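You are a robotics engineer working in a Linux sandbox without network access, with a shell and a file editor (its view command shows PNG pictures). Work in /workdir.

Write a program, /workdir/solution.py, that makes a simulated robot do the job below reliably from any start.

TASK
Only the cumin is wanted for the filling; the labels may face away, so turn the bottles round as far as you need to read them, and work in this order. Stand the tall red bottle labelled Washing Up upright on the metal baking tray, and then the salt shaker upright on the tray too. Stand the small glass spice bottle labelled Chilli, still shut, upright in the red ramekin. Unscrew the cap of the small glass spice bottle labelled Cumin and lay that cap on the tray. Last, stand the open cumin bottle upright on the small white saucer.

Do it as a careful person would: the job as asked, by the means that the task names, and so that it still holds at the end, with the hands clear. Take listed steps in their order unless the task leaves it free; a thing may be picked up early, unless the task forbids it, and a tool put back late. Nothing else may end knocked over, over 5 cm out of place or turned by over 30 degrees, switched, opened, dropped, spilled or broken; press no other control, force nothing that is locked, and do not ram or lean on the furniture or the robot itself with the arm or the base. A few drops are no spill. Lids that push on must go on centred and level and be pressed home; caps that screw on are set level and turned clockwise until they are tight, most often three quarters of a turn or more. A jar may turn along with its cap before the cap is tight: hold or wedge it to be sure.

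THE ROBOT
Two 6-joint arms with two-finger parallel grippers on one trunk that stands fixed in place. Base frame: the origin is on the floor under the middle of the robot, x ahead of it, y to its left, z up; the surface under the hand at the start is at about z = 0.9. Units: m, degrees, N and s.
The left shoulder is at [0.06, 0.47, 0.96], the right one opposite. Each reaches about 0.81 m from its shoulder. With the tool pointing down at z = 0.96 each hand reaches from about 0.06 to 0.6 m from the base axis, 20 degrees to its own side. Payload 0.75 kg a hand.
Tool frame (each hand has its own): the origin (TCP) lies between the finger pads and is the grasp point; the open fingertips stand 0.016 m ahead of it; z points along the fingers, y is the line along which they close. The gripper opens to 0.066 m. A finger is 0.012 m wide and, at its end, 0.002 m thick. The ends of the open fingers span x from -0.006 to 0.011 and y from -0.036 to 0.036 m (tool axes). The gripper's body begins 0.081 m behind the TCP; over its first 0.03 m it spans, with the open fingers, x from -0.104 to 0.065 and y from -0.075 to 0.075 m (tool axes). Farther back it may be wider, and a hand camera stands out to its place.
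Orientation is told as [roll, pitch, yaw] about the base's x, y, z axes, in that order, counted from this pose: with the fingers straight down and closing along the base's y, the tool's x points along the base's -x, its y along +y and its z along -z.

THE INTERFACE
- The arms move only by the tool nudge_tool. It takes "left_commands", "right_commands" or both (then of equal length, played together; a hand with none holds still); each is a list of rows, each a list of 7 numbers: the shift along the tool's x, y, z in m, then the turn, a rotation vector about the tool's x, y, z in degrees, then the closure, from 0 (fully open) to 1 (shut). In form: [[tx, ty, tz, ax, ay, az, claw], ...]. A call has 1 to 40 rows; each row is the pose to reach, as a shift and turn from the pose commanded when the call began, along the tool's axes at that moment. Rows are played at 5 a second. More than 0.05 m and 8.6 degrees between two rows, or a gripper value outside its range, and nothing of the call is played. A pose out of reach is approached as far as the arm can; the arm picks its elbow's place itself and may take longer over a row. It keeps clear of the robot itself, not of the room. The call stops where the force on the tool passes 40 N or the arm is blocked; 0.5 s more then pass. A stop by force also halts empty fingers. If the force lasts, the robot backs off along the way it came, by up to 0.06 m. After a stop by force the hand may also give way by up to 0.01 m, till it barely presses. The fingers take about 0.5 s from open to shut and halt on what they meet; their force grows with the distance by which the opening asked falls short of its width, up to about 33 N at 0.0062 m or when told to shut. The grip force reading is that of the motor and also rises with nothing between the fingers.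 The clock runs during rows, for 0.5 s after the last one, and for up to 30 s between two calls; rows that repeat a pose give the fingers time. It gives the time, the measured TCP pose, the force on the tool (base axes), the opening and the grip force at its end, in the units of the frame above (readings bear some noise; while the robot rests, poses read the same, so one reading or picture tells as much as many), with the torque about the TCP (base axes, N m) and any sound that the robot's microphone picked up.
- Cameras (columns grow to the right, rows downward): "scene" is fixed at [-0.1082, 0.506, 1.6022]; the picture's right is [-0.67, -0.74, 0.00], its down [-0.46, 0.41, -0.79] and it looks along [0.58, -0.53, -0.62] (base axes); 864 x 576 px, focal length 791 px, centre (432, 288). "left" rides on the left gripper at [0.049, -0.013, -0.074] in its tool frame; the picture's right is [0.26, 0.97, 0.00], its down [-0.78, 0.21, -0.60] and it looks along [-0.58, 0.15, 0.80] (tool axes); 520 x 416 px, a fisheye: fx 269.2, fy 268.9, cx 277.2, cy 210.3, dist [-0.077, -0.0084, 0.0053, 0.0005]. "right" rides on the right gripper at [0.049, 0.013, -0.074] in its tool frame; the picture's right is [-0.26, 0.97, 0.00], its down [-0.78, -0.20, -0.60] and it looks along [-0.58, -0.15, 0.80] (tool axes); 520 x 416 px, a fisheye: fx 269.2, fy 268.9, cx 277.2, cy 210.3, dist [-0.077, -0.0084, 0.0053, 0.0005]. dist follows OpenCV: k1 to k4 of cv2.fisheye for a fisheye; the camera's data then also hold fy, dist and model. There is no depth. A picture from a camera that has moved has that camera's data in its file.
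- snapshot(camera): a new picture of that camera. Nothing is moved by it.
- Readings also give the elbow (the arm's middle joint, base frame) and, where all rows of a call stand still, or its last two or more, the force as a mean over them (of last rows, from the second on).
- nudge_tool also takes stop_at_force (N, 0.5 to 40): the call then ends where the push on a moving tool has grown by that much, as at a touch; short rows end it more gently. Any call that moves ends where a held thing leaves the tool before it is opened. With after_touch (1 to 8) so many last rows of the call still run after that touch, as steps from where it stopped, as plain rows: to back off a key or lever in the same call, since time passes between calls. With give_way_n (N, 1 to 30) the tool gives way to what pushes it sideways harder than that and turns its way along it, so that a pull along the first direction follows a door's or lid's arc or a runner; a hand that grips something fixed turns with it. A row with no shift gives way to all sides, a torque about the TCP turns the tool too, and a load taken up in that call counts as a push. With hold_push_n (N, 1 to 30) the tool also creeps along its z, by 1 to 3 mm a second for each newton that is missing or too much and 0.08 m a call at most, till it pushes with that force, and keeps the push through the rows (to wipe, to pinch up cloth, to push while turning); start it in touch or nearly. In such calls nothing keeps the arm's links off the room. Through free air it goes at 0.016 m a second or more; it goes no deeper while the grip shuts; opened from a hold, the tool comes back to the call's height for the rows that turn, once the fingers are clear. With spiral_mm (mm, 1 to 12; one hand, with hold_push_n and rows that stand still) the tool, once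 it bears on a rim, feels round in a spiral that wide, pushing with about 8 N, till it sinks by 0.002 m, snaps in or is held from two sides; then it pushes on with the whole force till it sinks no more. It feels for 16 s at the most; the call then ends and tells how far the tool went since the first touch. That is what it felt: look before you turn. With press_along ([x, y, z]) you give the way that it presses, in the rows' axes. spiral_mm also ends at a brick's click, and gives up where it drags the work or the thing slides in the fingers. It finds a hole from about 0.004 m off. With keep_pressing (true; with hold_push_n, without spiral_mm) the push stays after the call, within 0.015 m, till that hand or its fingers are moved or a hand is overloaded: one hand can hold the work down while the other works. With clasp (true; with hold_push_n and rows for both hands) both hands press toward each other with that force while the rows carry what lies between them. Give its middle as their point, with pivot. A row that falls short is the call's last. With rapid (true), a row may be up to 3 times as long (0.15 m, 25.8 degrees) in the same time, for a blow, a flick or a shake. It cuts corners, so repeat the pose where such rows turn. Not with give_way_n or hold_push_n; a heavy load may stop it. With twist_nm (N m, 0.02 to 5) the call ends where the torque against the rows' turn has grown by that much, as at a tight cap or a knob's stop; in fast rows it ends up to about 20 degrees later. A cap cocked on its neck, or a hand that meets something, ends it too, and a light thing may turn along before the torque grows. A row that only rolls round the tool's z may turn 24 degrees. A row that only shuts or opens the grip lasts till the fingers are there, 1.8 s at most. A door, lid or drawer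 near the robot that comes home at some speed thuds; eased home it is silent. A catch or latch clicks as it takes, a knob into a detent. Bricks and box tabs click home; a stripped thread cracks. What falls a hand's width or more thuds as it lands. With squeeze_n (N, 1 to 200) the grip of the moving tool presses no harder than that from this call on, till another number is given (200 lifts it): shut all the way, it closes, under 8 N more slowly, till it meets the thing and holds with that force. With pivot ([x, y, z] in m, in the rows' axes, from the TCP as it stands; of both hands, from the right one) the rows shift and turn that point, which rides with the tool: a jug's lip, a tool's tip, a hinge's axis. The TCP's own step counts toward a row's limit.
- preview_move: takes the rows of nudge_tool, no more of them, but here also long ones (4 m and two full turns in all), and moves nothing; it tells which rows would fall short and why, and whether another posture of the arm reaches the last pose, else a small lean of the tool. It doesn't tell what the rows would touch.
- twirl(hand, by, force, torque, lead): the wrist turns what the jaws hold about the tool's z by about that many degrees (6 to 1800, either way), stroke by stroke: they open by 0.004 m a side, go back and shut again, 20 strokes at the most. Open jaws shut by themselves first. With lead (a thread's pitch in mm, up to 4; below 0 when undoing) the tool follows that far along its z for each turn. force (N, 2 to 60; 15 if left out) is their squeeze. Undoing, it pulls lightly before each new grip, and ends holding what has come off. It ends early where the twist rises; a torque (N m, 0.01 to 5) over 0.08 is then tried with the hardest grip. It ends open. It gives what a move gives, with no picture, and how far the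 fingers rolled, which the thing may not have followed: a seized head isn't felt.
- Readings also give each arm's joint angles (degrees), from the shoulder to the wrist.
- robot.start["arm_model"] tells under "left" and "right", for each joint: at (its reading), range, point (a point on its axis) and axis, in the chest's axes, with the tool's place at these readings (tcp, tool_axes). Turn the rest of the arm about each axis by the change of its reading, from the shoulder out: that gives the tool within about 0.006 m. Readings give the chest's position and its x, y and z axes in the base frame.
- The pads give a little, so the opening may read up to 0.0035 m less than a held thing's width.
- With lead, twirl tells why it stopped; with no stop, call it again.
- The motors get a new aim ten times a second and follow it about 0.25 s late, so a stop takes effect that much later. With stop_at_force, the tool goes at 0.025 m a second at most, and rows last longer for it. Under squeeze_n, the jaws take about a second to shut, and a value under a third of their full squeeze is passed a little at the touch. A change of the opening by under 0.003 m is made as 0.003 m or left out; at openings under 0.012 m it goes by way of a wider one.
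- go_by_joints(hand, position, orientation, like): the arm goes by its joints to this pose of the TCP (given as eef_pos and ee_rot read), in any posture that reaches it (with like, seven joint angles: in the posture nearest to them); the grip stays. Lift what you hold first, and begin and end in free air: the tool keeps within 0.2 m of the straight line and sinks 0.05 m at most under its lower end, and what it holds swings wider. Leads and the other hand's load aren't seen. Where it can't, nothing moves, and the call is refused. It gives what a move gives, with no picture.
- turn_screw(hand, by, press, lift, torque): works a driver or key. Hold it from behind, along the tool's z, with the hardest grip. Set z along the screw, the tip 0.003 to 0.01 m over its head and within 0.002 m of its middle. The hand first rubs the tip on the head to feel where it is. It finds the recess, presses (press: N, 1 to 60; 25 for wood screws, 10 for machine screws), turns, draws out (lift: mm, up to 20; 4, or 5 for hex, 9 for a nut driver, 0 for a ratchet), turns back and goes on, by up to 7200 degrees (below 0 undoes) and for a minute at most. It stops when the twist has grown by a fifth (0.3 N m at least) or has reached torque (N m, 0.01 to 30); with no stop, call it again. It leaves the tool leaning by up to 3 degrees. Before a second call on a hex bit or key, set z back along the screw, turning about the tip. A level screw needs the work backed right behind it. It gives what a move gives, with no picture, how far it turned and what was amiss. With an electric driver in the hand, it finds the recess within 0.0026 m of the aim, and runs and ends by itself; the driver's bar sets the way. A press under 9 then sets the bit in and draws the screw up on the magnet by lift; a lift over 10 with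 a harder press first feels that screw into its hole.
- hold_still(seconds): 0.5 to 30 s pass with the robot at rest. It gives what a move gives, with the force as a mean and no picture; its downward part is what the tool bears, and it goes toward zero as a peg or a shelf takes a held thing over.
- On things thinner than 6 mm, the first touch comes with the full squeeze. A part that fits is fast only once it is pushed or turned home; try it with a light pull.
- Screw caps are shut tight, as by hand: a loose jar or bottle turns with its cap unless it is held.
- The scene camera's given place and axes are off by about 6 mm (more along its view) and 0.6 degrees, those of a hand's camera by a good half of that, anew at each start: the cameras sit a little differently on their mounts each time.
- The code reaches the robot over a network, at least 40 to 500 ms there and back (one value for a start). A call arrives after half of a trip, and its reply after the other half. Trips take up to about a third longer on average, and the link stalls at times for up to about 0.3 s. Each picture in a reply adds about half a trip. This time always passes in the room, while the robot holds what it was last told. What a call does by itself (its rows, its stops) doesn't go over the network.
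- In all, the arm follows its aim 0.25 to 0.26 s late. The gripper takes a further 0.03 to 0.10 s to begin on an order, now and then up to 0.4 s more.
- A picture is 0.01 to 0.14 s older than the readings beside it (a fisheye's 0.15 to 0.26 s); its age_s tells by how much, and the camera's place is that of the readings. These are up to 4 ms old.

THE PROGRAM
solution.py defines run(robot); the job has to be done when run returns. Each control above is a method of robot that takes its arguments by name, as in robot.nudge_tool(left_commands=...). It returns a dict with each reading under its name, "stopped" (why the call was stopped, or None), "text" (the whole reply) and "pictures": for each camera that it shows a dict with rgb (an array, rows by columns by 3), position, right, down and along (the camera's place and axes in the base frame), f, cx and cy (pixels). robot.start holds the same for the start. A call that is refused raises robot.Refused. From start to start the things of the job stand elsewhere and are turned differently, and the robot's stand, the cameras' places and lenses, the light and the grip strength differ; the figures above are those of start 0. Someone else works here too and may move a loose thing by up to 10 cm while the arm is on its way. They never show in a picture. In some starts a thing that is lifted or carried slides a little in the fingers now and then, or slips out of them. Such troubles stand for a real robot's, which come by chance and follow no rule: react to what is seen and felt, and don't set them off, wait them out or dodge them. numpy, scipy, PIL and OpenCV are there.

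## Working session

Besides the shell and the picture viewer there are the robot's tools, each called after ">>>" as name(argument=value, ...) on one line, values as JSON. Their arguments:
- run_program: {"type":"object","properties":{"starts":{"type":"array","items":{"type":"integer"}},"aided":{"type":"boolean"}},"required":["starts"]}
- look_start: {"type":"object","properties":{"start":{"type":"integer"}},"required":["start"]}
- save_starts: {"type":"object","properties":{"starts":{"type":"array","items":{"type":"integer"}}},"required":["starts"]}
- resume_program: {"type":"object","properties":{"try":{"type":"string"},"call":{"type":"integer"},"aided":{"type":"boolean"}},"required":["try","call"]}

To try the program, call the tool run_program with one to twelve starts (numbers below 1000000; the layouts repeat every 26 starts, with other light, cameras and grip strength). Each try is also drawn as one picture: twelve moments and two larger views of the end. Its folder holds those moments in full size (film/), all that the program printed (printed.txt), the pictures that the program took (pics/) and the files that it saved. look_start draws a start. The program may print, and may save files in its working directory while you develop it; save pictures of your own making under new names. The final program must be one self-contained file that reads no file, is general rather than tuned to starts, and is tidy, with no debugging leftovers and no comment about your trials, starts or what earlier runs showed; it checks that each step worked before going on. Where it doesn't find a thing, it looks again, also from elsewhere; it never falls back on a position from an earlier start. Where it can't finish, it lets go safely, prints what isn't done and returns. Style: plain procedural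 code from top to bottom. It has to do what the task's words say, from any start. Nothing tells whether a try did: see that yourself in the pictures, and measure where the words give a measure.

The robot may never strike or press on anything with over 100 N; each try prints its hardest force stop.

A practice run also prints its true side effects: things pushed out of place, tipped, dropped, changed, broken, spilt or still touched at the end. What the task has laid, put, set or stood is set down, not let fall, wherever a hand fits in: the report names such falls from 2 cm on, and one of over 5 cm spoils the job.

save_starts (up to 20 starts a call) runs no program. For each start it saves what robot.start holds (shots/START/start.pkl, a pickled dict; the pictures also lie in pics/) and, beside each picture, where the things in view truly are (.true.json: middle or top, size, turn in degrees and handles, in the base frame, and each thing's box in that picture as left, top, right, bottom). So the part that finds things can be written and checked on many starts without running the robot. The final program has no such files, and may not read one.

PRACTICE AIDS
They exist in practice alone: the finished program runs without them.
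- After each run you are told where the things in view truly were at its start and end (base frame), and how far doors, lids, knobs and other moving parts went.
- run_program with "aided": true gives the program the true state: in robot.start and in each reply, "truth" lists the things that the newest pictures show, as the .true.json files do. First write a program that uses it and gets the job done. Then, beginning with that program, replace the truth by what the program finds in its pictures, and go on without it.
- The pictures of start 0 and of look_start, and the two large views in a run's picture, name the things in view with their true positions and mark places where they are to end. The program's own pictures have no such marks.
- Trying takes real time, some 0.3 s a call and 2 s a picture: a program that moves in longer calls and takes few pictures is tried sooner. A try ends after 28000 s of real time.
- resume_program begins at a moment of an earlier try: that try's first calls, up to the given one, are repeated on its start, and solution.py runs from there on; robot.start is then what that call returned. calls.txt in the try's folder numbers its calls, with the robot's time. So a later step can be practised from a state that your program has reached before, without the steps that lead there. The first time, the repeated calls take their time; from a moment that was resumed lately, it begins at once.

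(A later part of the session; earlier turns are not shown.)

View /workdir/tmp/a.png

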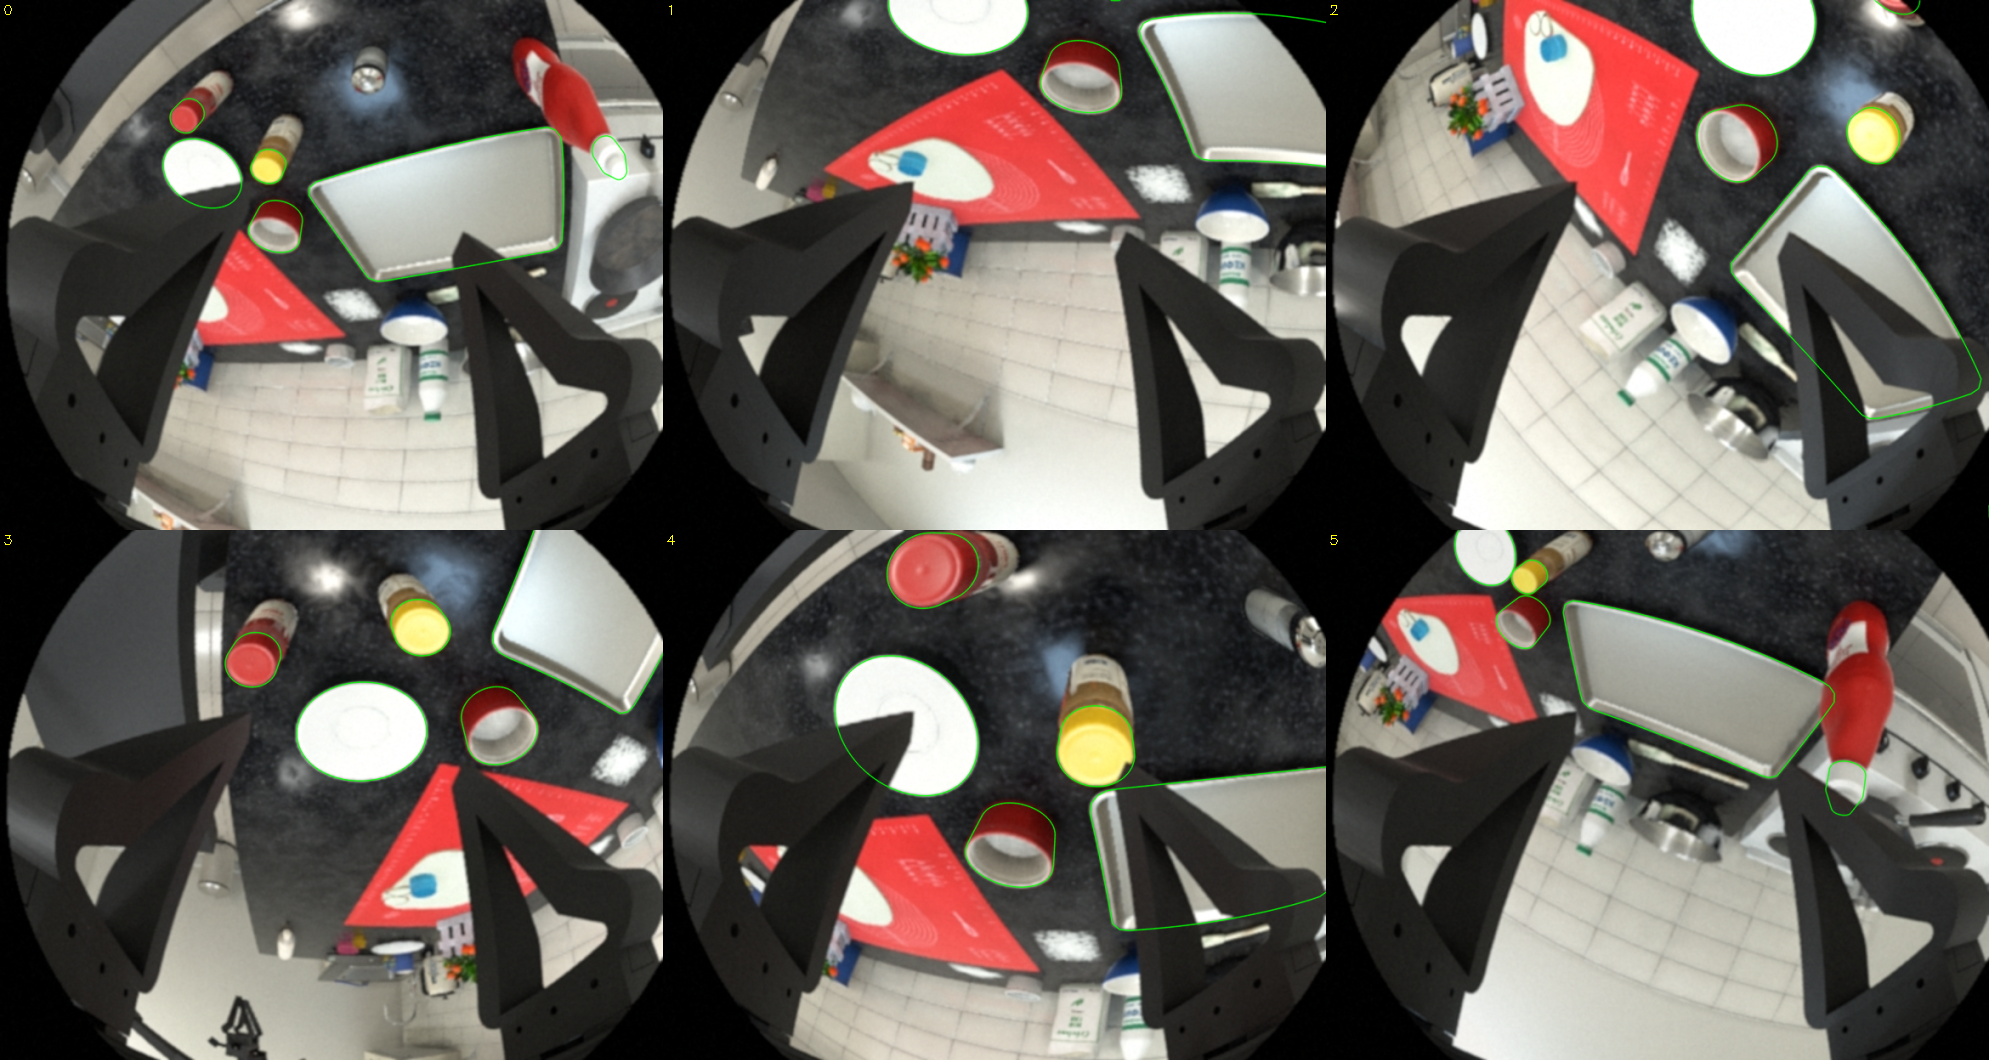

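```bash
cd /workdir; cat > dev/kin.py <<'E'
import numpy as np
from scipy.spatial.transform import Rotation as Rot
R_DOWN = np.diag([-1.0, 1.0, -1.0])
UPPER, FORE, HAND, CRANK = 0.3059, 0.300, 0.1997, np.arctan2(0.06, 0.3)
SHOULDER = dict(left=np.array([0.06, 0.47, 0.96]), right=np.array([0.06, -0.47, 0.96]))
SIGN = dict(left=np.array([-1, 1, 1, -1, 1, -1]), right=np.ones(6))
FLANGE = np.array([[0, 0, 1.0], [0, 1, 0], [-1, 0, 0]])
def rx(a): c, s = np.cos(a), np.sin(a); return np.array([[1, 0, 0], [0, c, -s], [0, s, c]])
def ry(a): c, s = np.cos(a), np.sin(a); return np.array([[c, 0, s], [0, 1, 0], [-s, 0, c]])
def rz(a): c, s = np.cos(a), np.sin(a); return np.array([[c, -s, 0], [s, c, 0], [0, 0, 1]])
def rot_of(rpy):
    return Rot.from_euler('xyz', rpy, degrees=True).as_matrix() @ R_DOWN
def rpy_of(R):
    return Rot.from_matrix(R @ R_DOWN).as_euler('xyz', degrees=True)
def tool_axes(heading, pitch, roll=0.0):
    return rz(np.radians(heading)) @ ry(np.radians(pitch)) @ rx(np.radians(roll)) @ FLANGE
def joints(r, h): return np.radians(np.array(r[h + '_joint angles'])[[0, 1, 3, 4, 5, 6]]) * SIGN[h]
def fk(h, q, full=False):
    B = rz(q[0]); e = SHOULDER[h] + B @ ry(q[1] + CRANK)[:, 2] * UPPER
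    F = B @ ry(q[1] + q[2] - np.pi / 2); w = e + F[:, 0] * FORE
    G = F @ rx(q[3]); R = G @ ry(q[4]) @ rx(q[5]) @ FLANGE
    p = w + R[:, 2] * HAND
    if full: return p, R, np.array([SHOULDER[h], SHOULDER[h], e, w, w, w]), np.array([B[:, 2], B[:, 1], B[:, 1], F[:, 0], G[:, 1], R[:, 2]])
    return p, R
def ik(h, p, R):
    w = p - R[:, 2] * HAND - SHOULDER[h]; d = np.linalg.norm(w)
    if not 0.1 < d < UPPER + FORE: return None
    q1 = np.arctan2(w[1], w[0])
    a = np.arctan2(np.hypot(w[0], w[1]), w[2]) - np.arccos((UPPER**2 + d * d - FORE**2) / (2 * UPPER * d))
    q3 = np.pi - np.arccos((UPPER**2 + FORE**2 - d * d) / (2 * UPPER * FORE)) + CRANK
    M = (rz(q1) @ ry(a - CRANK + q3 - np.pi / 2)).T @ R @ FLANGE.T
    q4 = np.arctan(-M[1, 0] / M[2, 0]) if abs(M[2, 0]) > 1e-9 else 0.0
    M = rx(q4).T @ M
    return np.array([q1, a - CRANK, q3, q4, np.arctan2(-M[2, 0], M[0, 0]), np.arctan2(-M[1, 2], M[1, 1])])
E
python3 - <<'E'
import sys; sys.path.insert(0,'/workdir/dev')
from kin import *; import pickle
D=pickle.load(open('/workdir/runs/004_start3/log.pkl','rb'))
for e in D['log'][:36:5]:
    h=e['cam']
    if h=='scene':continue
    q=joints(e['r'],h);p,R=fk(h,q);Rm=rot_of(e['r'][h+'_ee_rot'])
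    print(np.round((p-e['r'][h+'_eef_pos'])*1e3,1),np.round(Rot.from_matrix(R@Rm.T).as_rotvec(degrees=True),2),np.round(np.degrees(ik(h,p,R)-q),3))
E
cat > dev/exp2.py <<'E'
import pickle
LOG=[];MOV=[]
S={}
def pose(r,h): return np.array(r[h+'_eef_pos']), rot_of(r[h+'_ee_rot'])
def note(h,r,qc,tag=''):
    S['r']=r
    MOV.append(dict(h=h,qc=qc,q=joints(r,h),r={k:v for k,v in r.items() if k not in('pictures','truth')},tag=tag))
    p,R=fk(h,qc)
    print(tag,h,np.round(p,3),'err mm',np.round((pose(r,h)[0]-p)*1000,1),'dq',np.round(np.degrees(joints(r,h)-qc),1),r[h+'_ft_force'],r['time'],r['stopped'] or '')
def move(robot,h,p,R,claw=0,hold=2,tag='',**kw):
    q0=S['cmd'][h];q1=ik(h,np.array(p),R)
    if q1 is None or q1[4]>np.radians(124): print('no ik',p); return False
    p0,R0=fk(h,q0)
    for n in range(1,38):
        P=[fk(h,q0+(q1-q0)*i/n) for i in range(n+1)]
        if all(np.linalg.norm(a[0]-b[0])<.035 and Rot.from_matrix(a[1].T@b[1]).magnitude()<.13 for a,b in zip(P,P[1:])): break
    rows=[list(R0.T@(a-p0))+list(Rot.from_matrix(R0.T@B).as_rotvec(degrees=True))+[claw] for a,B in P[1:]]
    rows+= [rows[-1]]*hold
    r=robot.nudge_tool(**{h+'_commands':rows},**kw)
    S['cmd'][h]=q1;note(h,r,q1,tag)
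    return True
def snap(robot,h):
    s=robot.snapshot(camera=h)
    LOG.append(dict(cam=h,pic=s['pictures'][h],r={k:v for k,v in S['r'].items() if k!='pictures'},truth=s.get('truth'),qc=S['cmd'].get(h)))
def radial(h,x,y): return np.degrees(np.arctan2(y-SHOULDER[h][1],x-0.06))
def run(robot):
    S['r']=robot.start
    S['cmd']={h:ik(h,*pose(robot.start,h)) for h in('left','right')}
    for h,sg in (('left',1),('right',-1)):
        p,R=fk(h,S['cmd'][h]); move(robot,h,[p[0],p[1],1.19],R)
        x,y=0.35,sg*0.4
        R=tool_axes(radial(h,x,y),60)
        move(robot,h,[x,y,1.24],R)
        r=robot.go_by_joints(hand=h,position=[x,y,1.25],orientation=list(rpy_of(R)))
        S['cmd'][h]=ik(h,np.array([x,y,1.25]),R);note(h,r,S['cmd'][h],'gbj')
    for h,sg in (('left',1),('right',-1)):
        for (x,y,z,pitch,dh,roll) in [(0.33,0.25,1.25,70,0,0),(0.38,0.15,1.25,60,0,0),(0.38,0.15,1.25,60,30,0),(0.38,0.15,1.25,60,-30,0),(0.33,0.15,1.17,90,0,0),(0.33,0.15,1.17,90,0,80),(0.33,0.15,1.17,90,0,-80),
            (0.36,0.08,1.06,90,0,0),(0.36,0.08,1.06,90,50*sg,0),(0.33,0.08,1.07,60,0,0),(0.30,0.08,1.07,45,0,0),(0.30,0.08,1.07,30,0,0),(0.30,0.08,1.07,30,20,0),(0.30,0.08,1.07,30,-20,0),(0.30,0.08,1.09,20,0,0),(0.45,0.05,1.08,35,0,0),(0.52,0.02,1.08,30,0,0),(0.52,0.02,1.14,30,0,150),(0.40,0.1,1.14,40,0,150),(0.40,0.1,1.2,60,0,0)]:
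            y*=sg
            if move(robot,h,[x,y,z],tool_axes(radial(h,x,y)+dh,pitch,roll),hold=3):
                note(h,robot.hold_still(seconds=0.7),S['cmd'][h],'  ..')
                snap(robot,h)
        if h=='right':
            p=np.array([0.45,0.0,1.08]);R=tool_axes(radial(h,*p[:2]),35);move(robot,h,p,R)
            for ax in (np.array([0,0,1.]),np.r_[R[:2,2]/np.linalg.norm(R[:2,2]),0],R[:,1]):
                for s in [1]*4+[-1]*6:
                    p=p+ax*s*0.003; move(robot,h,p,tool_axes(radial(h,*p[:2]),35),hold=1,tag='step')
            for i in range(3): note(h,robot.hold_still(seconds=2),S['cmd'][h],'  wait')
        move(robot,h,[0.3,sg*0.3,1.25],tool_axes(radial(h,0.3,sg*0.3),60))
        move(robot,h,[0.3,sg*0.6,1.25],tool_axes(radial(h,0.3,sg*0.6),60))
        snap(robot,'scene')
    pickle.dump(dict(log=LOG,mov=MOV,start={k:v for k,v in robot.start.items()}),open('log.pkl','wb'))
E
cat dev/kin.py dev/exp2.py > solution.py
```

```text
[ 0.6 -0.2 -0.2] [-0.01  0.01 -0.02] [ 0.  0. -0.  0.  0. -0.]
[ 0.  -0.5  0. ] [-0.05 -0.03 -0.02] [ 0. -0.  0. -0.  0.  0.]
[-0.1 -0.4  0.1] [-0.03  0.02 -0.15] [ 0. -0.  0. -0.  0. -0.]
[ 0.4  0.1 -0.1] [0.1  0.05 0.04] [-0.  0.  0.  0. -0. -0.]
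[ 0.6  0.1 -0.8] [-0.17  0.1  -0.02] [ 0. -0.  0.  0. -0. -0.]
[ 0.1  0.4 -0.1] [-0.04  0.02  0.05] [-0. -0. -0.  0.  0. -0.]
[ 0.4  0.2 -0.5] [-0.04  0.01 -0.03] [ 0.  0. -0. -0.  0.  0.]
[ 0.4  0.5 -1. ] [-0.14  0.02 -0.03] [ 0.  0. -0. -0.  0.  0.]
```

>>> run_program(starts=[1,3,9], aided=true)

```text
start 1: the program ran to its end; ended at 233 s after 166 calls; force stops 0; side effects: none; picture: runs/005_start1/film.png
truly, at the start (base frame, m): washing-up liquid middle [0.44, 0.339, 1.012], turned -53.0 degrees; baking tray middle [0.66, 0.23, 0.909], turned -90.0 degrees; salt shaker middle [0.38, 0.21, 0.944], turned 90.0 degrees; spice jar middle [0.351, 0.145, 0.95], turned 93.0 degrees; ramekin middle [0.58, -0.05, 0.923], turned -90.0 degrees; spice jar middle [0.471, 0.181, 0.95], turned 41.0 degrees; saucer middle [0.43, -0.11, 0.91], turned -90.0 degrees; dough scrap middle [0.602, -0.595, 0.904]; dough round middle [0.624, -0.554, 0.906]; round dough cutter middle [0.652, -0.482, 0.925], turned -83.0 degrees; dough round middle [0.634, -0.614, 0.905]
truly, at the end (base frame, m): washing-up liquid middle [0.44, 0.339, 1.012], turned -53.0 degrees; baking tray middle [0.66, 0.23, 0.909], turned -90.0 degrees; salt shaker middle [0.38, 0.21, 0.944], turned 90.0 degrees; spice jar middle [0.351, 0.145, 0.95], turned 93.0 degrees; ramekin middle [0.58, -0.05, 0.923], turned -90.0 degrees; spice jar middle [0.471, 0.181, 0.95], turned 41.0 degrees; saucer middle [0.43, -0.11, 0.91], turned -90.0 degrees
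truly, parts that move: top left chest drawer slides from 0 (shut) to 475 (open) mm: 0 at the start, 0 to 0 on the way, 0 at the end; second left chest drawer slides from 0 (shut) to 475 (open) mm: 0 at the start, 0 to 0 on the way, 0 at the end
1.3   1.4 -10.3] dq [-0.   1.2 -0.6  0.1  0.8 -0. ] [6.2, 7.1, 5.0] 203.8 
step right [0.454 0.005 1.074] err mm [  1.3   1.6 -19.4] dq [-0.   1.8 -0.2  0.1  0.7 -0.1] [10.7, 12.3, 4.6] 204.7 
step right [0.452 0.002 1.074] err mm [  1.9   2.1 -26.2] dq [-0.   2.4 -0.2  0.1  0.6 -0.1] [12.9, 16.2, 3.0] 205.7 
step right [0.45  0.    1.074] err mm [  2.2   2.6 -28.8] dq [-0.   2.6 -0.1  0.2  0.5 -0.1] [14.5, 17.4, 3.5] 206.7 
step right [ 0.448 -0.002  1.074] err mm [  2.    2.5 -28.1] dq [-0.   2.6 -0.2  0.2  0.6 -0.2] [13.7, 15.7, 2.9] 207.7 
step right [ 0.446 -0.005  1.074] err mm [  2.4   2.6 -26.9] dq [-0.   2.6 -0.3  0.2  0.7 -0.2] [14.5, 16.8, 2.6] 208.7 
step right [ 0.444 -0.003  1.074] err mm [  2.7   2.4 -26.8] dq [-0.1  2.5 -0.   0.1  0.2 -0.1] [13.5, 17.3, 1.7] 209.7 
step right [ 4.420e-01 -1.000e-03  1.074e+00] err mm [  3.    2.1 -26.7] dq [-0.1  2.4  0.1 -0.2  0.1  0.2] [13.8, 14.6, 2.9] 210.7 
step right [4.390e-01 1.000e-03 1.074e+00] err mm [  3.3   1.6 -26.7] dq [-0.2  2.4  0.2  0.1  0.1 -0.1] [7.0, 9.7, -2.3] 211.8 
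step right [0.437 0.003 1.074] err mm [  2.8   1.2 -26.6] dq [-0.2  2.4  0.2 -0.2  0.1  0.3] [10.0, 10.8, -0.2] 212.8 
step right [4.390e-01 1.000e-03 1.074e+00] err mm [  0.5   3.1 -26.5] dq [0.1 2.3 0.2 0.  0.1 0.1] [7.3, 12.1, -0.5] 213.8 
step right [ 4.420e-01 -1.000e-03  1.074e+00] err mm [  1.1   3.  -26.2] dq [ 0.   2.3  0.2  0.9  0.1 -1. ] [4.5, 7.8, -1.7] 214.8 
step right [ 0.444 -0.003  1.074] err mm [  1.2   2.6 -26.1] dq [ 0.1  2.3  0.2  0.   0.2 -0.2] [2.3, 4.4, -4.3] 215.8 
step right [ 0.446 -0.005  1.074] err mm [  1.3   2.5 -25.9] dq [ 0.1  2.3  0.2 -0.2  0.2 -0. ] [8.3, 11.2, -1.2] 216.8 
step right [ 0.448 -0.007  1.074] err mm [  1.7   2.1 -25.7] dq [-0.1  2.3  0.2  0.6  0.2 -0.8] [7.0, 10.2, -1.4] 217.8 
step right [ 0.451 -0.008  1.074] err mm [  1.    2.6 -25.9] dq [ 0.1  2.2  0.2  0.6  0.2 -0.7] [6.8, 8.9, -1.6] 218.8 
  wait right [ 0.451 -0.008  1.074] err mm [  0.9   2.3 -25.1] dq [-0.   2.2  0.2  0.6  0.2 -0.7] [6.3, 7.6, -0.3] 221.3 
  wait right [ 0.451 -0.008  1.074] err mm [  0.9   2.1 -24.6] dq [-0.   2.1  0.2  0.6  0.2 -0.7] [4.6, 6.1, -1.4] 223.9 
  wait right [ 0.451 -0.008  1.074] err mm [  1.2   2.  -24.1] dq [-0.   2.1  0.2  0.6  0.2 -0.7] [5.5, 6.8, -1.2] 226.5 
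 right [ 0.3  -0.3   1.25] err mm [  6.    3.6 -11.3] dq [-0.1  1.2  0.9  0.1 -0.3 -0.2] [1.9, 3.5, -3.6] 229.9 
 right [ 0.3  -0.6   1.25] err mm [ 3.6 -2.5 -6.6] dq [-0.3  0.8  0.6  0.2 -0.4 -0.4] [8.0, -2.3, 9.8] 232.8

start 3: the program ran to its end; ended at 256 s after 166 calls; force stops 0; side effects: none; picture: runs/005_start3/film.png
truly, at the start (base frame, m): washing-up liquid middle [0.433, 0.401, 1.012], turned -7.0 degrees; baking tray middle [0.66, 0.23, 0.909], turned -90.0 degrees; salt shaker middle [0.38, 0.21, 0.944], turned 90.0 degrees; spice jar middle [0.317, 0.015, 0.95], turned 174.0 degrees; ramekin middle [0.58, -0.05, 0.923], turned -90.0 degrees; spice jar middle [0.429, 0.063, 0.95], turned 166.0 degrees; saucer middle [0.43, -0.11, 0.91], turned -90.0 degrees; lid middle [0.317, 0.015, 0.994], turned 174.0 degrees; lid middle [0.429, 0.063, 0.994], turned 166.0 degrees; dough scrap middle [0.602, -0.595, 0.904]; top left chest drawer middle [0.498, 0.175, 0.78], slid to 0.0 (shut 0.0, open 0.475); dough round middle [0.624, -0.554, 0.906]; round dough cutter middle [0.652, -0.482, 0.925], turned -83.0 degrees; dough round middle [0.634, -0.614, 0.905]
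truly, at the end (base frame, m): washing-up liquid middle [0.433, 0.401, 1.012], turned -7.0 degrees; baking tray middle [0.66, 0.23, 0.909], turned -90.0 degrees; salt shaker middle [0.38, 0.21, 0.944], turned 90.0 degrees; spice jar middle [0.317, 0.015, 0.95], turned 174.0 degrees; ramekin middle [0.58, -0.05, 0.923], turned -90.0 degrees; spice jar middle [0.429, 0.063, 0.95], turned 166.0 degrees; saucer middle [0.43, -0.11, 0.91], turned -90.0 degrees; dough scrap middle [0.602, -0.595, 0.904]
truly, parts that move: top left chest drawer slides from 0 (shut) to 475 (open) mm: 0 at the start, 0 to 0 on the way, 0 at the end; second left chest drawer slides from 0 (shut) to 475 (open) mm: 0 at the start, 0 to 0 on the way, 0 at the end
  -11.3] dq [-0.1  1.1 -0.2  0.6  0.6 -0.6] [5.7, 8.6, 6.8] 223.9 
step right [0.454 0.005 1.074] err mm [  1.6   1.7 -16.9] dq [-0.1  1.7 -0.3  0.6  0.7 -0.6] [10.7, 12.1, 5.3] 225.1 
step right [0.452 0.002 1.074] err mm [  2.5   2.8 -22.3] dq [-0.1  2.2 -0.5  0.6  0.7 -0.6] [12.2, 14.8, 4.7] 226.2 
step right [0.45  0.    1.074] err mm [  2.9   3.5 -29. ] dq [-0.1  2.8 -0.4  0.6  0.6 -0.6] [15.2, 18.8, 2.5] 227.3 
step right [ 0.448 -0.002  1.074] err mm [  2.9   3.4 -29.8] dq [-0.1  2.9 -0.3  0.6  0.4 -0.6] [16.2, 19.1, 2.3] 228.4 
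step right [ 0.446 -0.005  1.074] err mm [  3.    3.4 -29.4] dq [-0.1  2.9 -0.3  0.5  0.5 -0.6] [15.9, 18.0, 3.3] 229.5 
step right [ 0.444 -0.003  1.074] err mm [  3.5   2.9 -29.4] dq [-0.1  2.8 -0.2 -0.2  0.5  0.2] [14.7, 16.2, 2.0] 230.6 
step right [ 4.420e-01 -1.000e-03  1.074e+00] err mm [  3.8   2.3 -29.3] dq [-0.2  2.8 -0.2  0.2  0.5 -0.2] [13.7, 17.5, 1.9] 231.7 
step right [4.390e-01 1.000e-03 1.074e+00] err mm [  3.5   1.5 -30.1] dq [-0.2  2.7 -0.  -0.3  0.5  0.3] [16.3, 18.9, 3.5] 232.8 
step right [0.437 0.003 1.074] err mm [  3.5   1.4 -29.9] dq [-0.2  2.7 -0.  -0.2  0.5  0.2] [9.8, 12.4, -1.2] 234.0 
step right [4.390e-01 1.000e-03 1.074e+00] err mm [  1.3   3.  -29.6] dq [ 0.   2.7  0.1  0.6  0.5 -0.6] [5.6, 8.2, -3.6] 235.1 
step right [ 4.420e-01 -1.000e-03  1.074e+00] err mm [  0.5   4.  -29.2] dq [ 0.2  2.6  0.1 -0.3  0.3  0.1] [13.2, 15.3, 2.5] 236.2 
step right [ 0.444 -0.003  1.074] err mm [  0.9   3.4 -28.7] dq [ 0.2  2.6  0.1 -0.3  0.3  0.1] [12.2, 17.3, 0.9] 237.3 
step right [ 0.446 -0.005  1.074] err mm [  0.6   3.5 -28.8] dq [ 0.2  2.5  0.2 -0.2  0.3 -0. ] [8.9, 10.9, -2.1] 238.4 
step right [ 0.448 -0.007  1.074] err mm [  0.6   3.2 -28.5] dq [ 0.2  2.5  0.2 -0.1  0.3 -0.1] [10.9, 13.5, -0.3] 239.6 
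step right [ 0.451 -0.008  1.074] err mm [  1.1   2.8 -28.3] dq [-0.   2.5  0.2  0.5  0.3 -0.6] [9.8, 13.6, 1.4] 240.7 
  wait right [ 0.451 -0.008  1.074] err mm [  1.1   2.5 -27.9] dq [-0.   2.4  0.3  0.6  0.3 -0.6] [8.4, 10.3, 0.3] 243.4 
  wait right [ 0.451 -0.008  1.074] err mm [  1.3   2.1 -27.6] dq [-0.   2.3  0.3  0.6  0.2 -0.6] [7.6, 9.8, -0.9] 246.1 
  wait right [ 0.451 -0.008  1.074] err mm [  1.2   1.9 -26.9] dq [-0.   2.3  0.3  0.6  0.2 -0.6] [6.5, 8.8, -0.3] 248.8 
 right [ 0.3  -0.3   1.25] err mm [  7.1   3.3 -10.8] dq [-0.4  1.7  0.3  0.2  0.1 -0.3] [0.4, 2.8, -9.1] 252.3 
 right [ 0.3  -0.6   1.25] err mm [ 5.9 -3.5 -8. ] dq [-0.1  1.2  0.5  0.  -0.4 -0.3] [5.7, -2.0, 3.4] 255.4

start 9: the program ran to its end; ended at 268 s after 166 calls; force stops 0; side effects: none; picture: runs/005_start9/film.png
truly, at the start (base frame, m): washing-up liquid middle [0.353, 0.325, 1.012], turned 82.0 degrees; baking tray middle [0.66, 0.23, 0.909], turned -90.0 degrees; salt shaker middle [0.38, 0.21, 0.944], turned 90.0 degrees; spice jar middle [0.404, 0.067, 0.95], turned 23.0 degrees; ramekin middle [0.58, -0.05, 0.923], turned -90.0 degrees; spice jar middle [0.467, 0.182, 0.95], turned -27.0 degrees; saucer middle [0.43, -0.11, 0.91], turned -90.0 degrees; lid middle [0.467, 0.182, 0.994], turned -27.0 degrees; lid middle [0.404, 0.067, 0.994], turned 23.0 degrees; dough scrap middle [0.602, -0.595, 0.904]; dough round middle [0.624, -0.554, 0.906]; top left chest drawer middle [0.498, 0.175, 0.78], slid to 0.0 (shut 0.0, open 0.475); round dough cutter middle [0.652, -0.482, 0.925], turned -83.0 degrees; dough round middle [0.634, -0.614, 0.905]
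truly, at the end (base frame, m): washing-up liquid middle [0.353, 0.325, 1.012], turned 82.0 degrees; baking tray middle [0.66, 0.23, 0.909], turned -90.0 degrees; salt shaker middle [0.38, 0.21, 0.944], turned 90.0 degrees; spice jar middle [0.404, 0.067, 0.95], turned 23.0 degrees; ramekin middle [0.58, -0.05, 0.923], turned -90.0 degrees; spice jar middle [0.467, 0.182, 0.95], turned -27.0 degrees; saucer middle [0.43, -0.11, 0.91], turned -90.0 degrees; dough scrap middle [0.602, -0.595, 0.904]
truly, parts that move: top left chest drawer slides from 0 (shut) to 475 (open) mm: 0 at the start, 0 to 0 on the way, 0 at the end; second left chest drawer slides from 0 (shut) to 475 (open) mm: 0 at the start, 0 to 0 on the way, 0 at the end
 0.4 -11.5] dq [-0.   1.1 -0.1 -0.3  0.4  0.3] [6.1, 7.4, 6.0] 235.0 
step right [0.454 0.005 1.074] err mm [  2.1   1.3 -18.2] dq [-0.   1.7 -0.1 -0.3  0.5  0.4] [11.1, 10.7, 4.0] 236.2 
step right [0.452 0.002 1.074] err mm [  2.5   2.  -24.9] dq [-0.   2.3 -0.1 -0.4  0.4  0.4] [13.0, 14.9, 4.5] 237.3 
step right [0.45  0.    1.074] err mm [  2.9   2.7 -28.8] dq [-0.   2.7 -0.1 -0.4  0.4  0.4] [14.0, 17.4, 4.1] 238.5 
step right [ 0.448 -0.002  1.074] err mm [  3.3   3.2 -29.2] dq [-0.   2.8 -0.4 -0.4  0.4  0.4] [13.6, 16.8, 2.6] 239.7 
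step right [ 0.446 -0.005  1.074] err mm [  3.2   3.2 -27.1] dq [-0.   2.8 -0.4 -0.4  0.6  0.4] [13.5, 16.9, 2.5] 240.8 
step right [ 0.444 -0.003  1.074] err mm [  3.8   2.3 -27.3] dq [-0.1  2.6 -0.2 -0.6  0.5  0.5] [10.5, 12.2, 1.0] 242.0 
step right [ 4.420e-01 -1.000e-03  1.074e+00] err mm [  1.5   3.9 -26.9] dq [ 0.1  2.6 -0.2  0.2  0.4 -0.2] [13.2, 16.9, 2.8] 243.2 
step right [4.390e-01 1.000e-03 1.074e+00] err mm [  3.9   1.8 -26.9] dq [-0.2  2.6 -0.2  0.1  0.4 -0. ] [13.8, 14.2, 1.3] 244.4 
step right [0.437 0.003 1.074] err mm [  3.7   1.6 -26.8] dq [-0.2  2.5 -0.1 -0.1  0.4  0.2] [15.0, 16.8, 3.4] 245.6 
step right [4.390e-01 1.000e-03 1.074e+00] err mm [  0.9   3.7 -26.7] dq [ 0.1  2.5 -0.   0.2  0.3 -0.5] [9.9, 12.9, 0.6] 246.8 
step right [ 4.420e-01 -1.000e-03  1.074e+00] err mm [  0.1   3.6 -27. ] dq [ 0.2  2.4 -0.   0.2  0.5 -0.5] [6.9, 9.7, -3.1] 247.9 
step right [ 0.444 -0.003  1.074] err mm [  1.7   2.1 -26.8] dq [ 0.   2.4 -0.  -0.2  0.5  0.2] [11.1, 12.8, 1.5] 249.2 
step right [ 0.446 -0.005  1.074] err mm [  0.9   2.4 -26.6] dq [ 0.1  2.3  0.1  0.1  0.5 -0.4] [7.5, 10.7, -0.9] 250.3 
step right [ 0.448 -0.007  1.074] err mm [  0.9   2.9 -25.7] dq [-0.   2.3  0.1  0.6  0.4 -0.7] [8.4, 11.2, 1.1] 251.5 
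step right [ 0.451 -0.008  1.074] err mm [  0.1   3.7 -25.1] dq [ 0.3  2.3  0.1 -0.1  0.2 -0.2] [12.1, 13.5, 2.9] 252.7 
  wait right [ 0.451 -0.008  1.074] err mm [  0.2   3.2 -25. ] dq [ 0.2  2.2  0.2 -0.1  0.1 -0.2] [9.1, 10.9, 0.3] 255.5 
  wait right [ 0.451 -0.008  1.074] err mm [  0.2   3.1 -24.9] dq [ 0.2  2.1  0.3 -0.1  0.1 -0.2] [7.8, 9.2, 0.8] 258.2 
  wait right [ 0.451 -0.008  1.074] err mm [  0.3   2.8 -24.6] dq [ 0.2  2.1  0.3 -0.1  0.1 -0.2] [7.2, 8.9, 1.0] 261.0 
 right [ 0.3  -0.3   1.25] err mm [  6.5   6.3 -11.7] dq [ 0.4  1.7  0.5 -0.1 -0.3  0.1] [0.0, 1.8, -9.3] 264.6 
 right [ 0.3  -0.6   1.25] err mm [ 4.3 -4.  -5.9] dq [-0.5  1.2  0.   0.2 -0.1 -0.7] [9.2, -4.1, 13.1] 267.8
```

```bash
cd /workdir; sed -n '1,6p;47,112p' runs/005_start3/printed.txt | cut -c1-140
```

```text
 left [0.29  0.204 1.19 ] err mm [-1.6  1.5  0.4] dq [ 0.  -0.6  0.7 -0.  -0.3 -0. ] [-11.7, 13.0, -16.1] 1.4 
 left [0.35 0.4  1.24] err mm [ 0.4  0.1 -3.8] dq [ 0.5  0.3  0.3 -0.6  0.2 -0.1] [8.8, -4.9, 13.5] 4.0 
gbj left [0.35 0.4  1.25] err mm [-0.5  0.7 -3.8] dq [ 0.1 -0.2  0.9  0.  -0.4 -0.1] [-7.8, 3.7, -15.0] 5.0 
 right [ 0.3  -0.47  1.19] err mm [-0.9  0.8 -0.2] dq [ 0.2 -0.1  0.2 -0.  -0.   0. ] [-11.3, -1.5, -15.1] 6.2 
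 right [ 0.35 -0.4   1.24] err mm [ 2.5  2.7 -8.6] dq [ 0.7  0.9  0.5 -0.5  0.3  0.5] [4.1, -0.3, -2.5] 8.4 
gbj right [ 0.35 -0.4   1.25] err mm [-0.9  0.4 -5. ] dq [ 0.  -0.1  0.9 -0.  -0.1  0.1] [-9.7, -1.3, -16.9] 9.4 
 left [0.3  0.3  1.25] err mm [ 7.3 -8.2 -7.8] dq [-0.6  2.  -0.4  0.1 -0.3 -0.1] [8.5, -8.3, 11.5] 106.9 
 left [0.3  0.6  1.25] err mm [ 4.4  2.8 -7.4] dq [ 0.2  1.4  0.  -0.2  0.4  0.4] [3.1, -0.9, -9.0] 110.0 
 right [ 0.33 -0.25  1.25] err mm [ 1.5 -2.8 -4.3] dq [-0.5 -0.1  1.  -0.  -0.2 -0.2] [-10.4, -9.4, -20.3] 112.6 
  .. right [ 0.33 -0.25  1.25] err mm [ 1.5 -2.7 -3.9] dq [-0.5 -0.   0.9 -0.  -0.2 -0.2] [-9.3, -8.5, -17.8] 114.0 
 right [ 0.38 -0.15  1.25] err mm [ 1.6 -1.8 -5.5] dq [-0.4  0.3  0.5  0.2  0.3 -0.2] [-14.7, -14.7, -21.1] 116.4 
  .. right [ 0.38 -0.15  1.25] err mm [ 1.6 -1.7 -5.2] dq [-0.4  0.3  0.4  0.2  0.3 -0.2] [-13.4, -13.9, -18.6] 117.8 
 right [ 0.38 -0.15  1.25] err mm [ 0.3  1.3 -5.8] dq [ 0.2 -0.   1.3 -0.2 -0.5  0.3] [-17.0, -10.9, -20.7] 120.5 
  .. right [ 0.38 -0.15  1.25] err mm [ 0.5  1.2 -5.7] dq [ 0.2 -0.   1.2 -0.2 -0.5  0.3] [-15.0, -10.5, -17.6] 121.9 
 right [ 0.38 -0.15  1.25] err mm [ 1.8  1.3 -5.2] dq [-0.2  0.8 -0.2  0.2  0.4 -0.4] [-8.3, -11.3, -14.9] 125.3 
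  .. right [ 0.38 -0.15  1.25] err mm [ 1.7  1.4 -5.1] dq [-0.2  0.8 -0.3  0.2  0.4 -0.4] [-7.1, -10.2, -12.8] 126.7 
 right [ 0.33 -0.15  1.17] err mm [ 1.1  1.6 -2.7] dq [ 0.1  0.2  0.3  0.  -0.4 -0. ] [-6.4, -7.2, -5.7] 129.8 
  .. right [ 0.33 -0.15  1.17] err mm [ 1.2  1.5 -2.8] dq [ 0.1  0.2  0.3  0.  -0.4 -0. ] [-7.9, -6.1, -5.6] 131.2 
 right [ 0.33 -0.15  1.17] err mm [ 1.1  1.2 -4.9] dq [-0.   0.6  0.2  0.   0.1 -0.5] [-4.9, -5.1, -3.6] 135.0 
  .. right [ 0.33 -0.15  1.17] err mm [ 1.2  1.1 -5. ] dq [-0.   0.6  0.2  0.   0.1 -0.5] [-4.6, -4.7, -3.6] 136.4 
 right [ 0.33 -0.15  1.17] err mm [ 1.5  1.3 -5.6] dq [ 0.1  0.6  0.2 -0.2  0.1  0.2] [-0.9, -2.9, -1.1] 142.4 
  .. right [ 0.33 -0.15  1.17] err mm [ 1.6  1.4 -5.7] dq [ 0.1  0.6  0.2 -0.2 -0.   0.2] [-2.5, -2.8, -0.5] 143.8 
 right [ 0.36 -0.08  1.06] err mm [ 1.4  0.2 -3.7] dq [-0.1  0.9 -0.8 -0.1  0.6 -0.1] [6.2, 5.8, 9.4] 147.6 
  .. right [ 0.36 -0.08  1.06] err mm [ 1.3  0.2 -4.2] dq [-0.1  0.9 -0.7 -0.1  0.6 -0.1] [4.4, 5.0, 8.3] 149.0 
 right [ 0.36 -0.08  1.06] err mm [ 1.6  0.7 -9.6] dq [-0.   1.   0.3 -0.1 -0.2 -0.3] [6.8, 8.9, 7.1] 152.0 
  .. right [ 0.36 -0.08  1.06] err mm [ 1.5  0.6 -9.9] dq [-0.   1.   0.3 -0.1 -0.2 -0.3] [6.2, 8.1, 6.3] 153.4 
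 right [ 0.33 -0.08  1.07] err mm [  3.8   3.2 -18. ] dq [-0.2  2.7 -0.8  0.1  0.7  0.1] [12.2, 15.9, 7.1] 156.8 
  .. right [ 0.33 -0.08  1.07] err mm [  3.6   3.  -18. ] dq [-0.2  2.7 -0.7  0.1  0.7  0.1] [11.5, 14.1, 5.3] 158.2 
 right [ 0.3  -0.08  1.07] err mm [  3.4   1.4 -17.2] dq [-0.2  2.2 -0.2 -0.2  0.5  0.1] [9.5, 13.6, 4.7] 160.5 
  .. right [ 0.3  -0.08  1.07] err mm [  3.2   1.2 -17.3] dq [-0.2  2.2 -0.1 -0.2  0.5  0.1] [9.1, 13.1, 2.5] 161.9 
 right [ 0.3  -0.08  1.07] err mm [  2.6   1.5 -15.7] dq [-0.1  1.9  0.1 -0.5  0.2  0.3] [9.3, 13.4, 2.7] 164.1 
  .. right [ 0.3  -0.08  1.07] err mm [  2.4   1.3 -15.9] dq [-0.1  1.9  0.1 -0.5  0.2  0.3] [8.2, 11.2, 2.2] 165.5 
 right [ 0.3  -0.08  1.07] err mm [-2.2 -2.8 -7.5] dq [ 0.   0.   0.9 -0.2 -0.  -0.1] [-10.7, -8.4, -2.5] 168.1 
  .. right [ 0.3  -0.08  1.07] err mm [-1.9 -2.6 -7. ] dq [-0.1  0.   0.8 -0.2  0.1 -0.1] [-9.8, -6.7, -2.8] 169.5 
 right [ 0.3  -0.08  1.07] err mm [-1.  -1.6 -5.9] dq [ 0.1  0.2  0.5  0.3  0.2 -0. ] [1.5, -4.1, 1.0] 172.9 
  .. right [ 0.3  -0.08  1.07] err mm [-1.1 -1.5 -5.9] dq [ 0.1  0.2  0.4  0.3  0.3 -0. ] [0.9, -4.5, 1.0] 174.3 
 right [ 0.3  -0.08  1.09] err mm [  0.5   3.  -16.5] dq [  0.1   1.8   0.1 -17.4   0.6  17.2] [8.5, 14.6, 1.5] 177.1 
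  .. right [ 0.3  -0.08  1.09] err mm [  0.5   2.7 -16.7] dq [  0.1   1.8   0.1 -17.4   0.6  17.2] [7.3, 13.2, 0.7] 178.5 
 right [ 0.45 -0.05  1.08] err mm [-1.9  0.6 -9.4] dq [ 0.2  0.5  0.5  0.   0.2 -0. ] [-12.0, -13.1, -6.5] 181.2 
  .. right [ 0.45 -0.05  1.08] err mm [-1.6  0.7 -9. ] dq [ 0.2  0.6  0.4  0.   0.2 -0. ] [-12.2, -13.1, -5.8] 182.6 
 right [ 0.52 -0.02  1.08] err mm [ -2.3  -1.6 -10.2] dq [ 0.   0.2  0.8  0.2  0.6 -0.4] [-15.7, -14.7, -4.1] 184.8 
  .. right [ 0.52 -0.02  1.08] err mm [-2.  -1.4 -9.8] dq [ 0.   0.2  0.7  0.2  0.6 -0.4] [-14.4, -13.4, -1.7] 186.2 
 right [ 0.52 -0.02  1.14] err mm [  0.9  -0.3 -16. ] dq [-0.1  0.7  1.3  0.1 -0.4 -0.4] [-7.9, -8.3, -5.3] 192.1 
  .. right [ 0.52 -0.02  1.14] err mm [  1.   -0.2 -15.6] dq [-0.1  0.7  1.2  0.1 -0.4 -0.4] [-6.4, -7.0, -4.2] 193.4 
 right [ 0.4  -0.1   1.14] err mm [  7.    3.7 -18.4] dq [-0.3  2.3 -0.   0.2 -0.5 -0.3] [13.6, 12.7, 4.6] 196.1 
  .. right [ 0.4  -0.1   1.14] err mm [  6.7   3.5 -18.6] dq [-0.3  2.2  0.1  0.2 -0.5 -0.3] [12.6, 12.5, 4.5] 197.5 
 right [ 0.4 -0.1  1.2] err mm [ 0.3 -0.6 -6.9] dq [-0.  -0.2  1.5 -0.  -0.6  0.1] [-11.7, -12.6, -13.5] 203.3 
  .. right [ 0.4 -0.1  1.2] err mm [ 0.3 -0.6 -6.7] dq [-0.  -0.1  1.4 -0.  -0.6  0.1] [-11.2, -11.1, -11.2] 204.7 
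 right [ 0.45 -0.    1.08] err mm [ 1.6 -0.2 -4.3] dq [-0.1  0.6 -0.3  0.3  0.4 -0.2] [3.1, 2.3, 8.0] 207.3 
step right [0.45  0.    1.083] err mm [ 1.1 -0.2 -8.3] dq [-0.1  0.6  0.2  0.5  0.  -0.5] [-8.5, -8.6, -3.4] 208.4 
step right [0.45  0.    1.086] err mm [  0.8  -0.4 -12.2] dq [-0.1  0.7  0.6  0.5 -0.2 -0.5] [-11.8, -14.0, -5.0] 209.5 
step right [0.45  0.    1.089] err mm [  0.3  -1.  -14.5] dq [-0.1  0.8  0.7  0.5 -0.1 -0.5] [-11.7, -14.7, -6.7] 210.7 
step right [0.45  0.    1.092] err mm [  0.3  -0.7 -14.1] dq [-0.1  0.9  0.6  0.5  0.1 -0.5] [-12.3, -15.3, -7.9] 211.8 
step right [0.45  0.    1.089] err mm [  0.9  -0.2 -10.3] dq [-0.1  0.8  0.   0.5  0.4 -0.5] [-0.1, 0.3, 4.9] 212.9 
step right [0.45  0.    1.086] err mm [ 1.3  0.3 -7.4] dq [-0.1  0.8 -0.3  0.5  0.5 -0.5] [3.7, 5.8, 8.2] 214.0 
step right [0.45  0.    1.083] err mm [ 1.   0.5 -7.1] dq [-0.1  0.7 -0.2  0.5  0.4 -0.5] [4.5, 4.7, 6.8] 215.1 
step right [ 0.45 -0.    1.08] err mm [ 0.8  0.3 -6.5] dq [-0.1  0.7 -0.2  0.5  0.5 -0.5] [4.8, 3.9, 7.3] 216.2 
step right [0.45  0.    1.077] err mm [ 0.5 -0.  -6.1] dq [-0.1  0.6 -0.3  0.5  0.6 -0.5] [4.6, 4.1, 7.6] 217.3 
step right [0.45  0.    1.074] err mm [ 0.3 -0.1 -6.5] dq [-0.1  0.6 -0.1  0.5  0.4 -0.5] [5.0, 4.4, 7.0] 218.4 
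step right [0.452 0.002 1.074] err mm [ -0.7  -1.5 -10. ] dq [-0.1  0.4  0.6  0.4  0.1 -0.5] [-12.2, -16.1, -7.0] 219.5 
step right [0.454 0.005 1.074] err mm [ -0.4  -0.9 -10.1] dq [-0.1  0.5  0.5  0.4  0.2 -0.5] [-13.6, -16.8, -6.5] 220.6 
step right [0.456 0.007 1.074] err mm [ -0.9  -1.2 -10.2] dq [-0.1  0.4  0.7  0.4  0.2 -0.5] [-14.9, -16.7, -6.3] 221.7 
step right [0.458 0.009 1.074] err mm [-0.8 -1.4 -9.7] dq [-0.1  0.4  0.6  0.5  0.3 -0.5] [-14.9, -16.2, -6.5] 222.8 
step right [0.456 0.007 1.074] err mm [  0.8   1.  -11.3] dq [-0.1  1.1 -0.2  0.6  0.6 -0.6] [5.7, 8.6, 6.8] 223.9 
step right [0.454 0.005 1.074] err mm [  1.6   1.7 -16.9] dq [-0.1  1.7 -0.3  0.6  0.7 -0.6] [10.7, 12.1, 5.3] 225.1 
step right [0.452 0.002 1.074] err mm [  2.5   2.8 -22.3] dq [-0.1  2.2 -0.5  0.6  0.7 -0.6] [12.2, 14.8, 4.7] 226.2 
step right [0.45  0.    1.074] err mm [  2.9   3.5 -29. ] dq [-0.1  2.8 -0.4  0.6  0.6 -0.6] [15.2, 18.8, 2.5] 227.3 
step right [ 0.448 -0.002  1.074] err mm [  2.9   3.4 -29.8] dq [-0.1  2.9 -0.3  0.6  0.4 -0.6] [16.2, 19.1, 2.3] 228.4 
step right [ 0.446 -0.005  1.074] err mm [  3.    3.4 -29.4] dq [-0.1  2.9 -0.3  0.5  0.5 -0.6] [15.9, 18.0, 3.3] 229.5 
step right [ 0.444 -0.003  1.074] err mm [  3.5   2.9 -29.4] dq [-0.1  2.8 -0.2 -0.2  0.5  0.2] [14.7, 16.2, 2.0] 230.6 
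step right [ 4.420e-01 -1.000e-03  1.074e+00] err mm [  3.8   2.3 -29.3] dq [-0.2  2.8 -0.2  0.2  0.5 -0.2] [13.7, 17.5, 1.9] 231.7 
step right [4.390e-01 1.000e-03 1.074e+00] err mm [  3.5   1.5 -30.1] dq [-0.2  2.7 -0.  -0.3  0.5  0.3] [16.3, 18.9, 3.5] 232.8 
```

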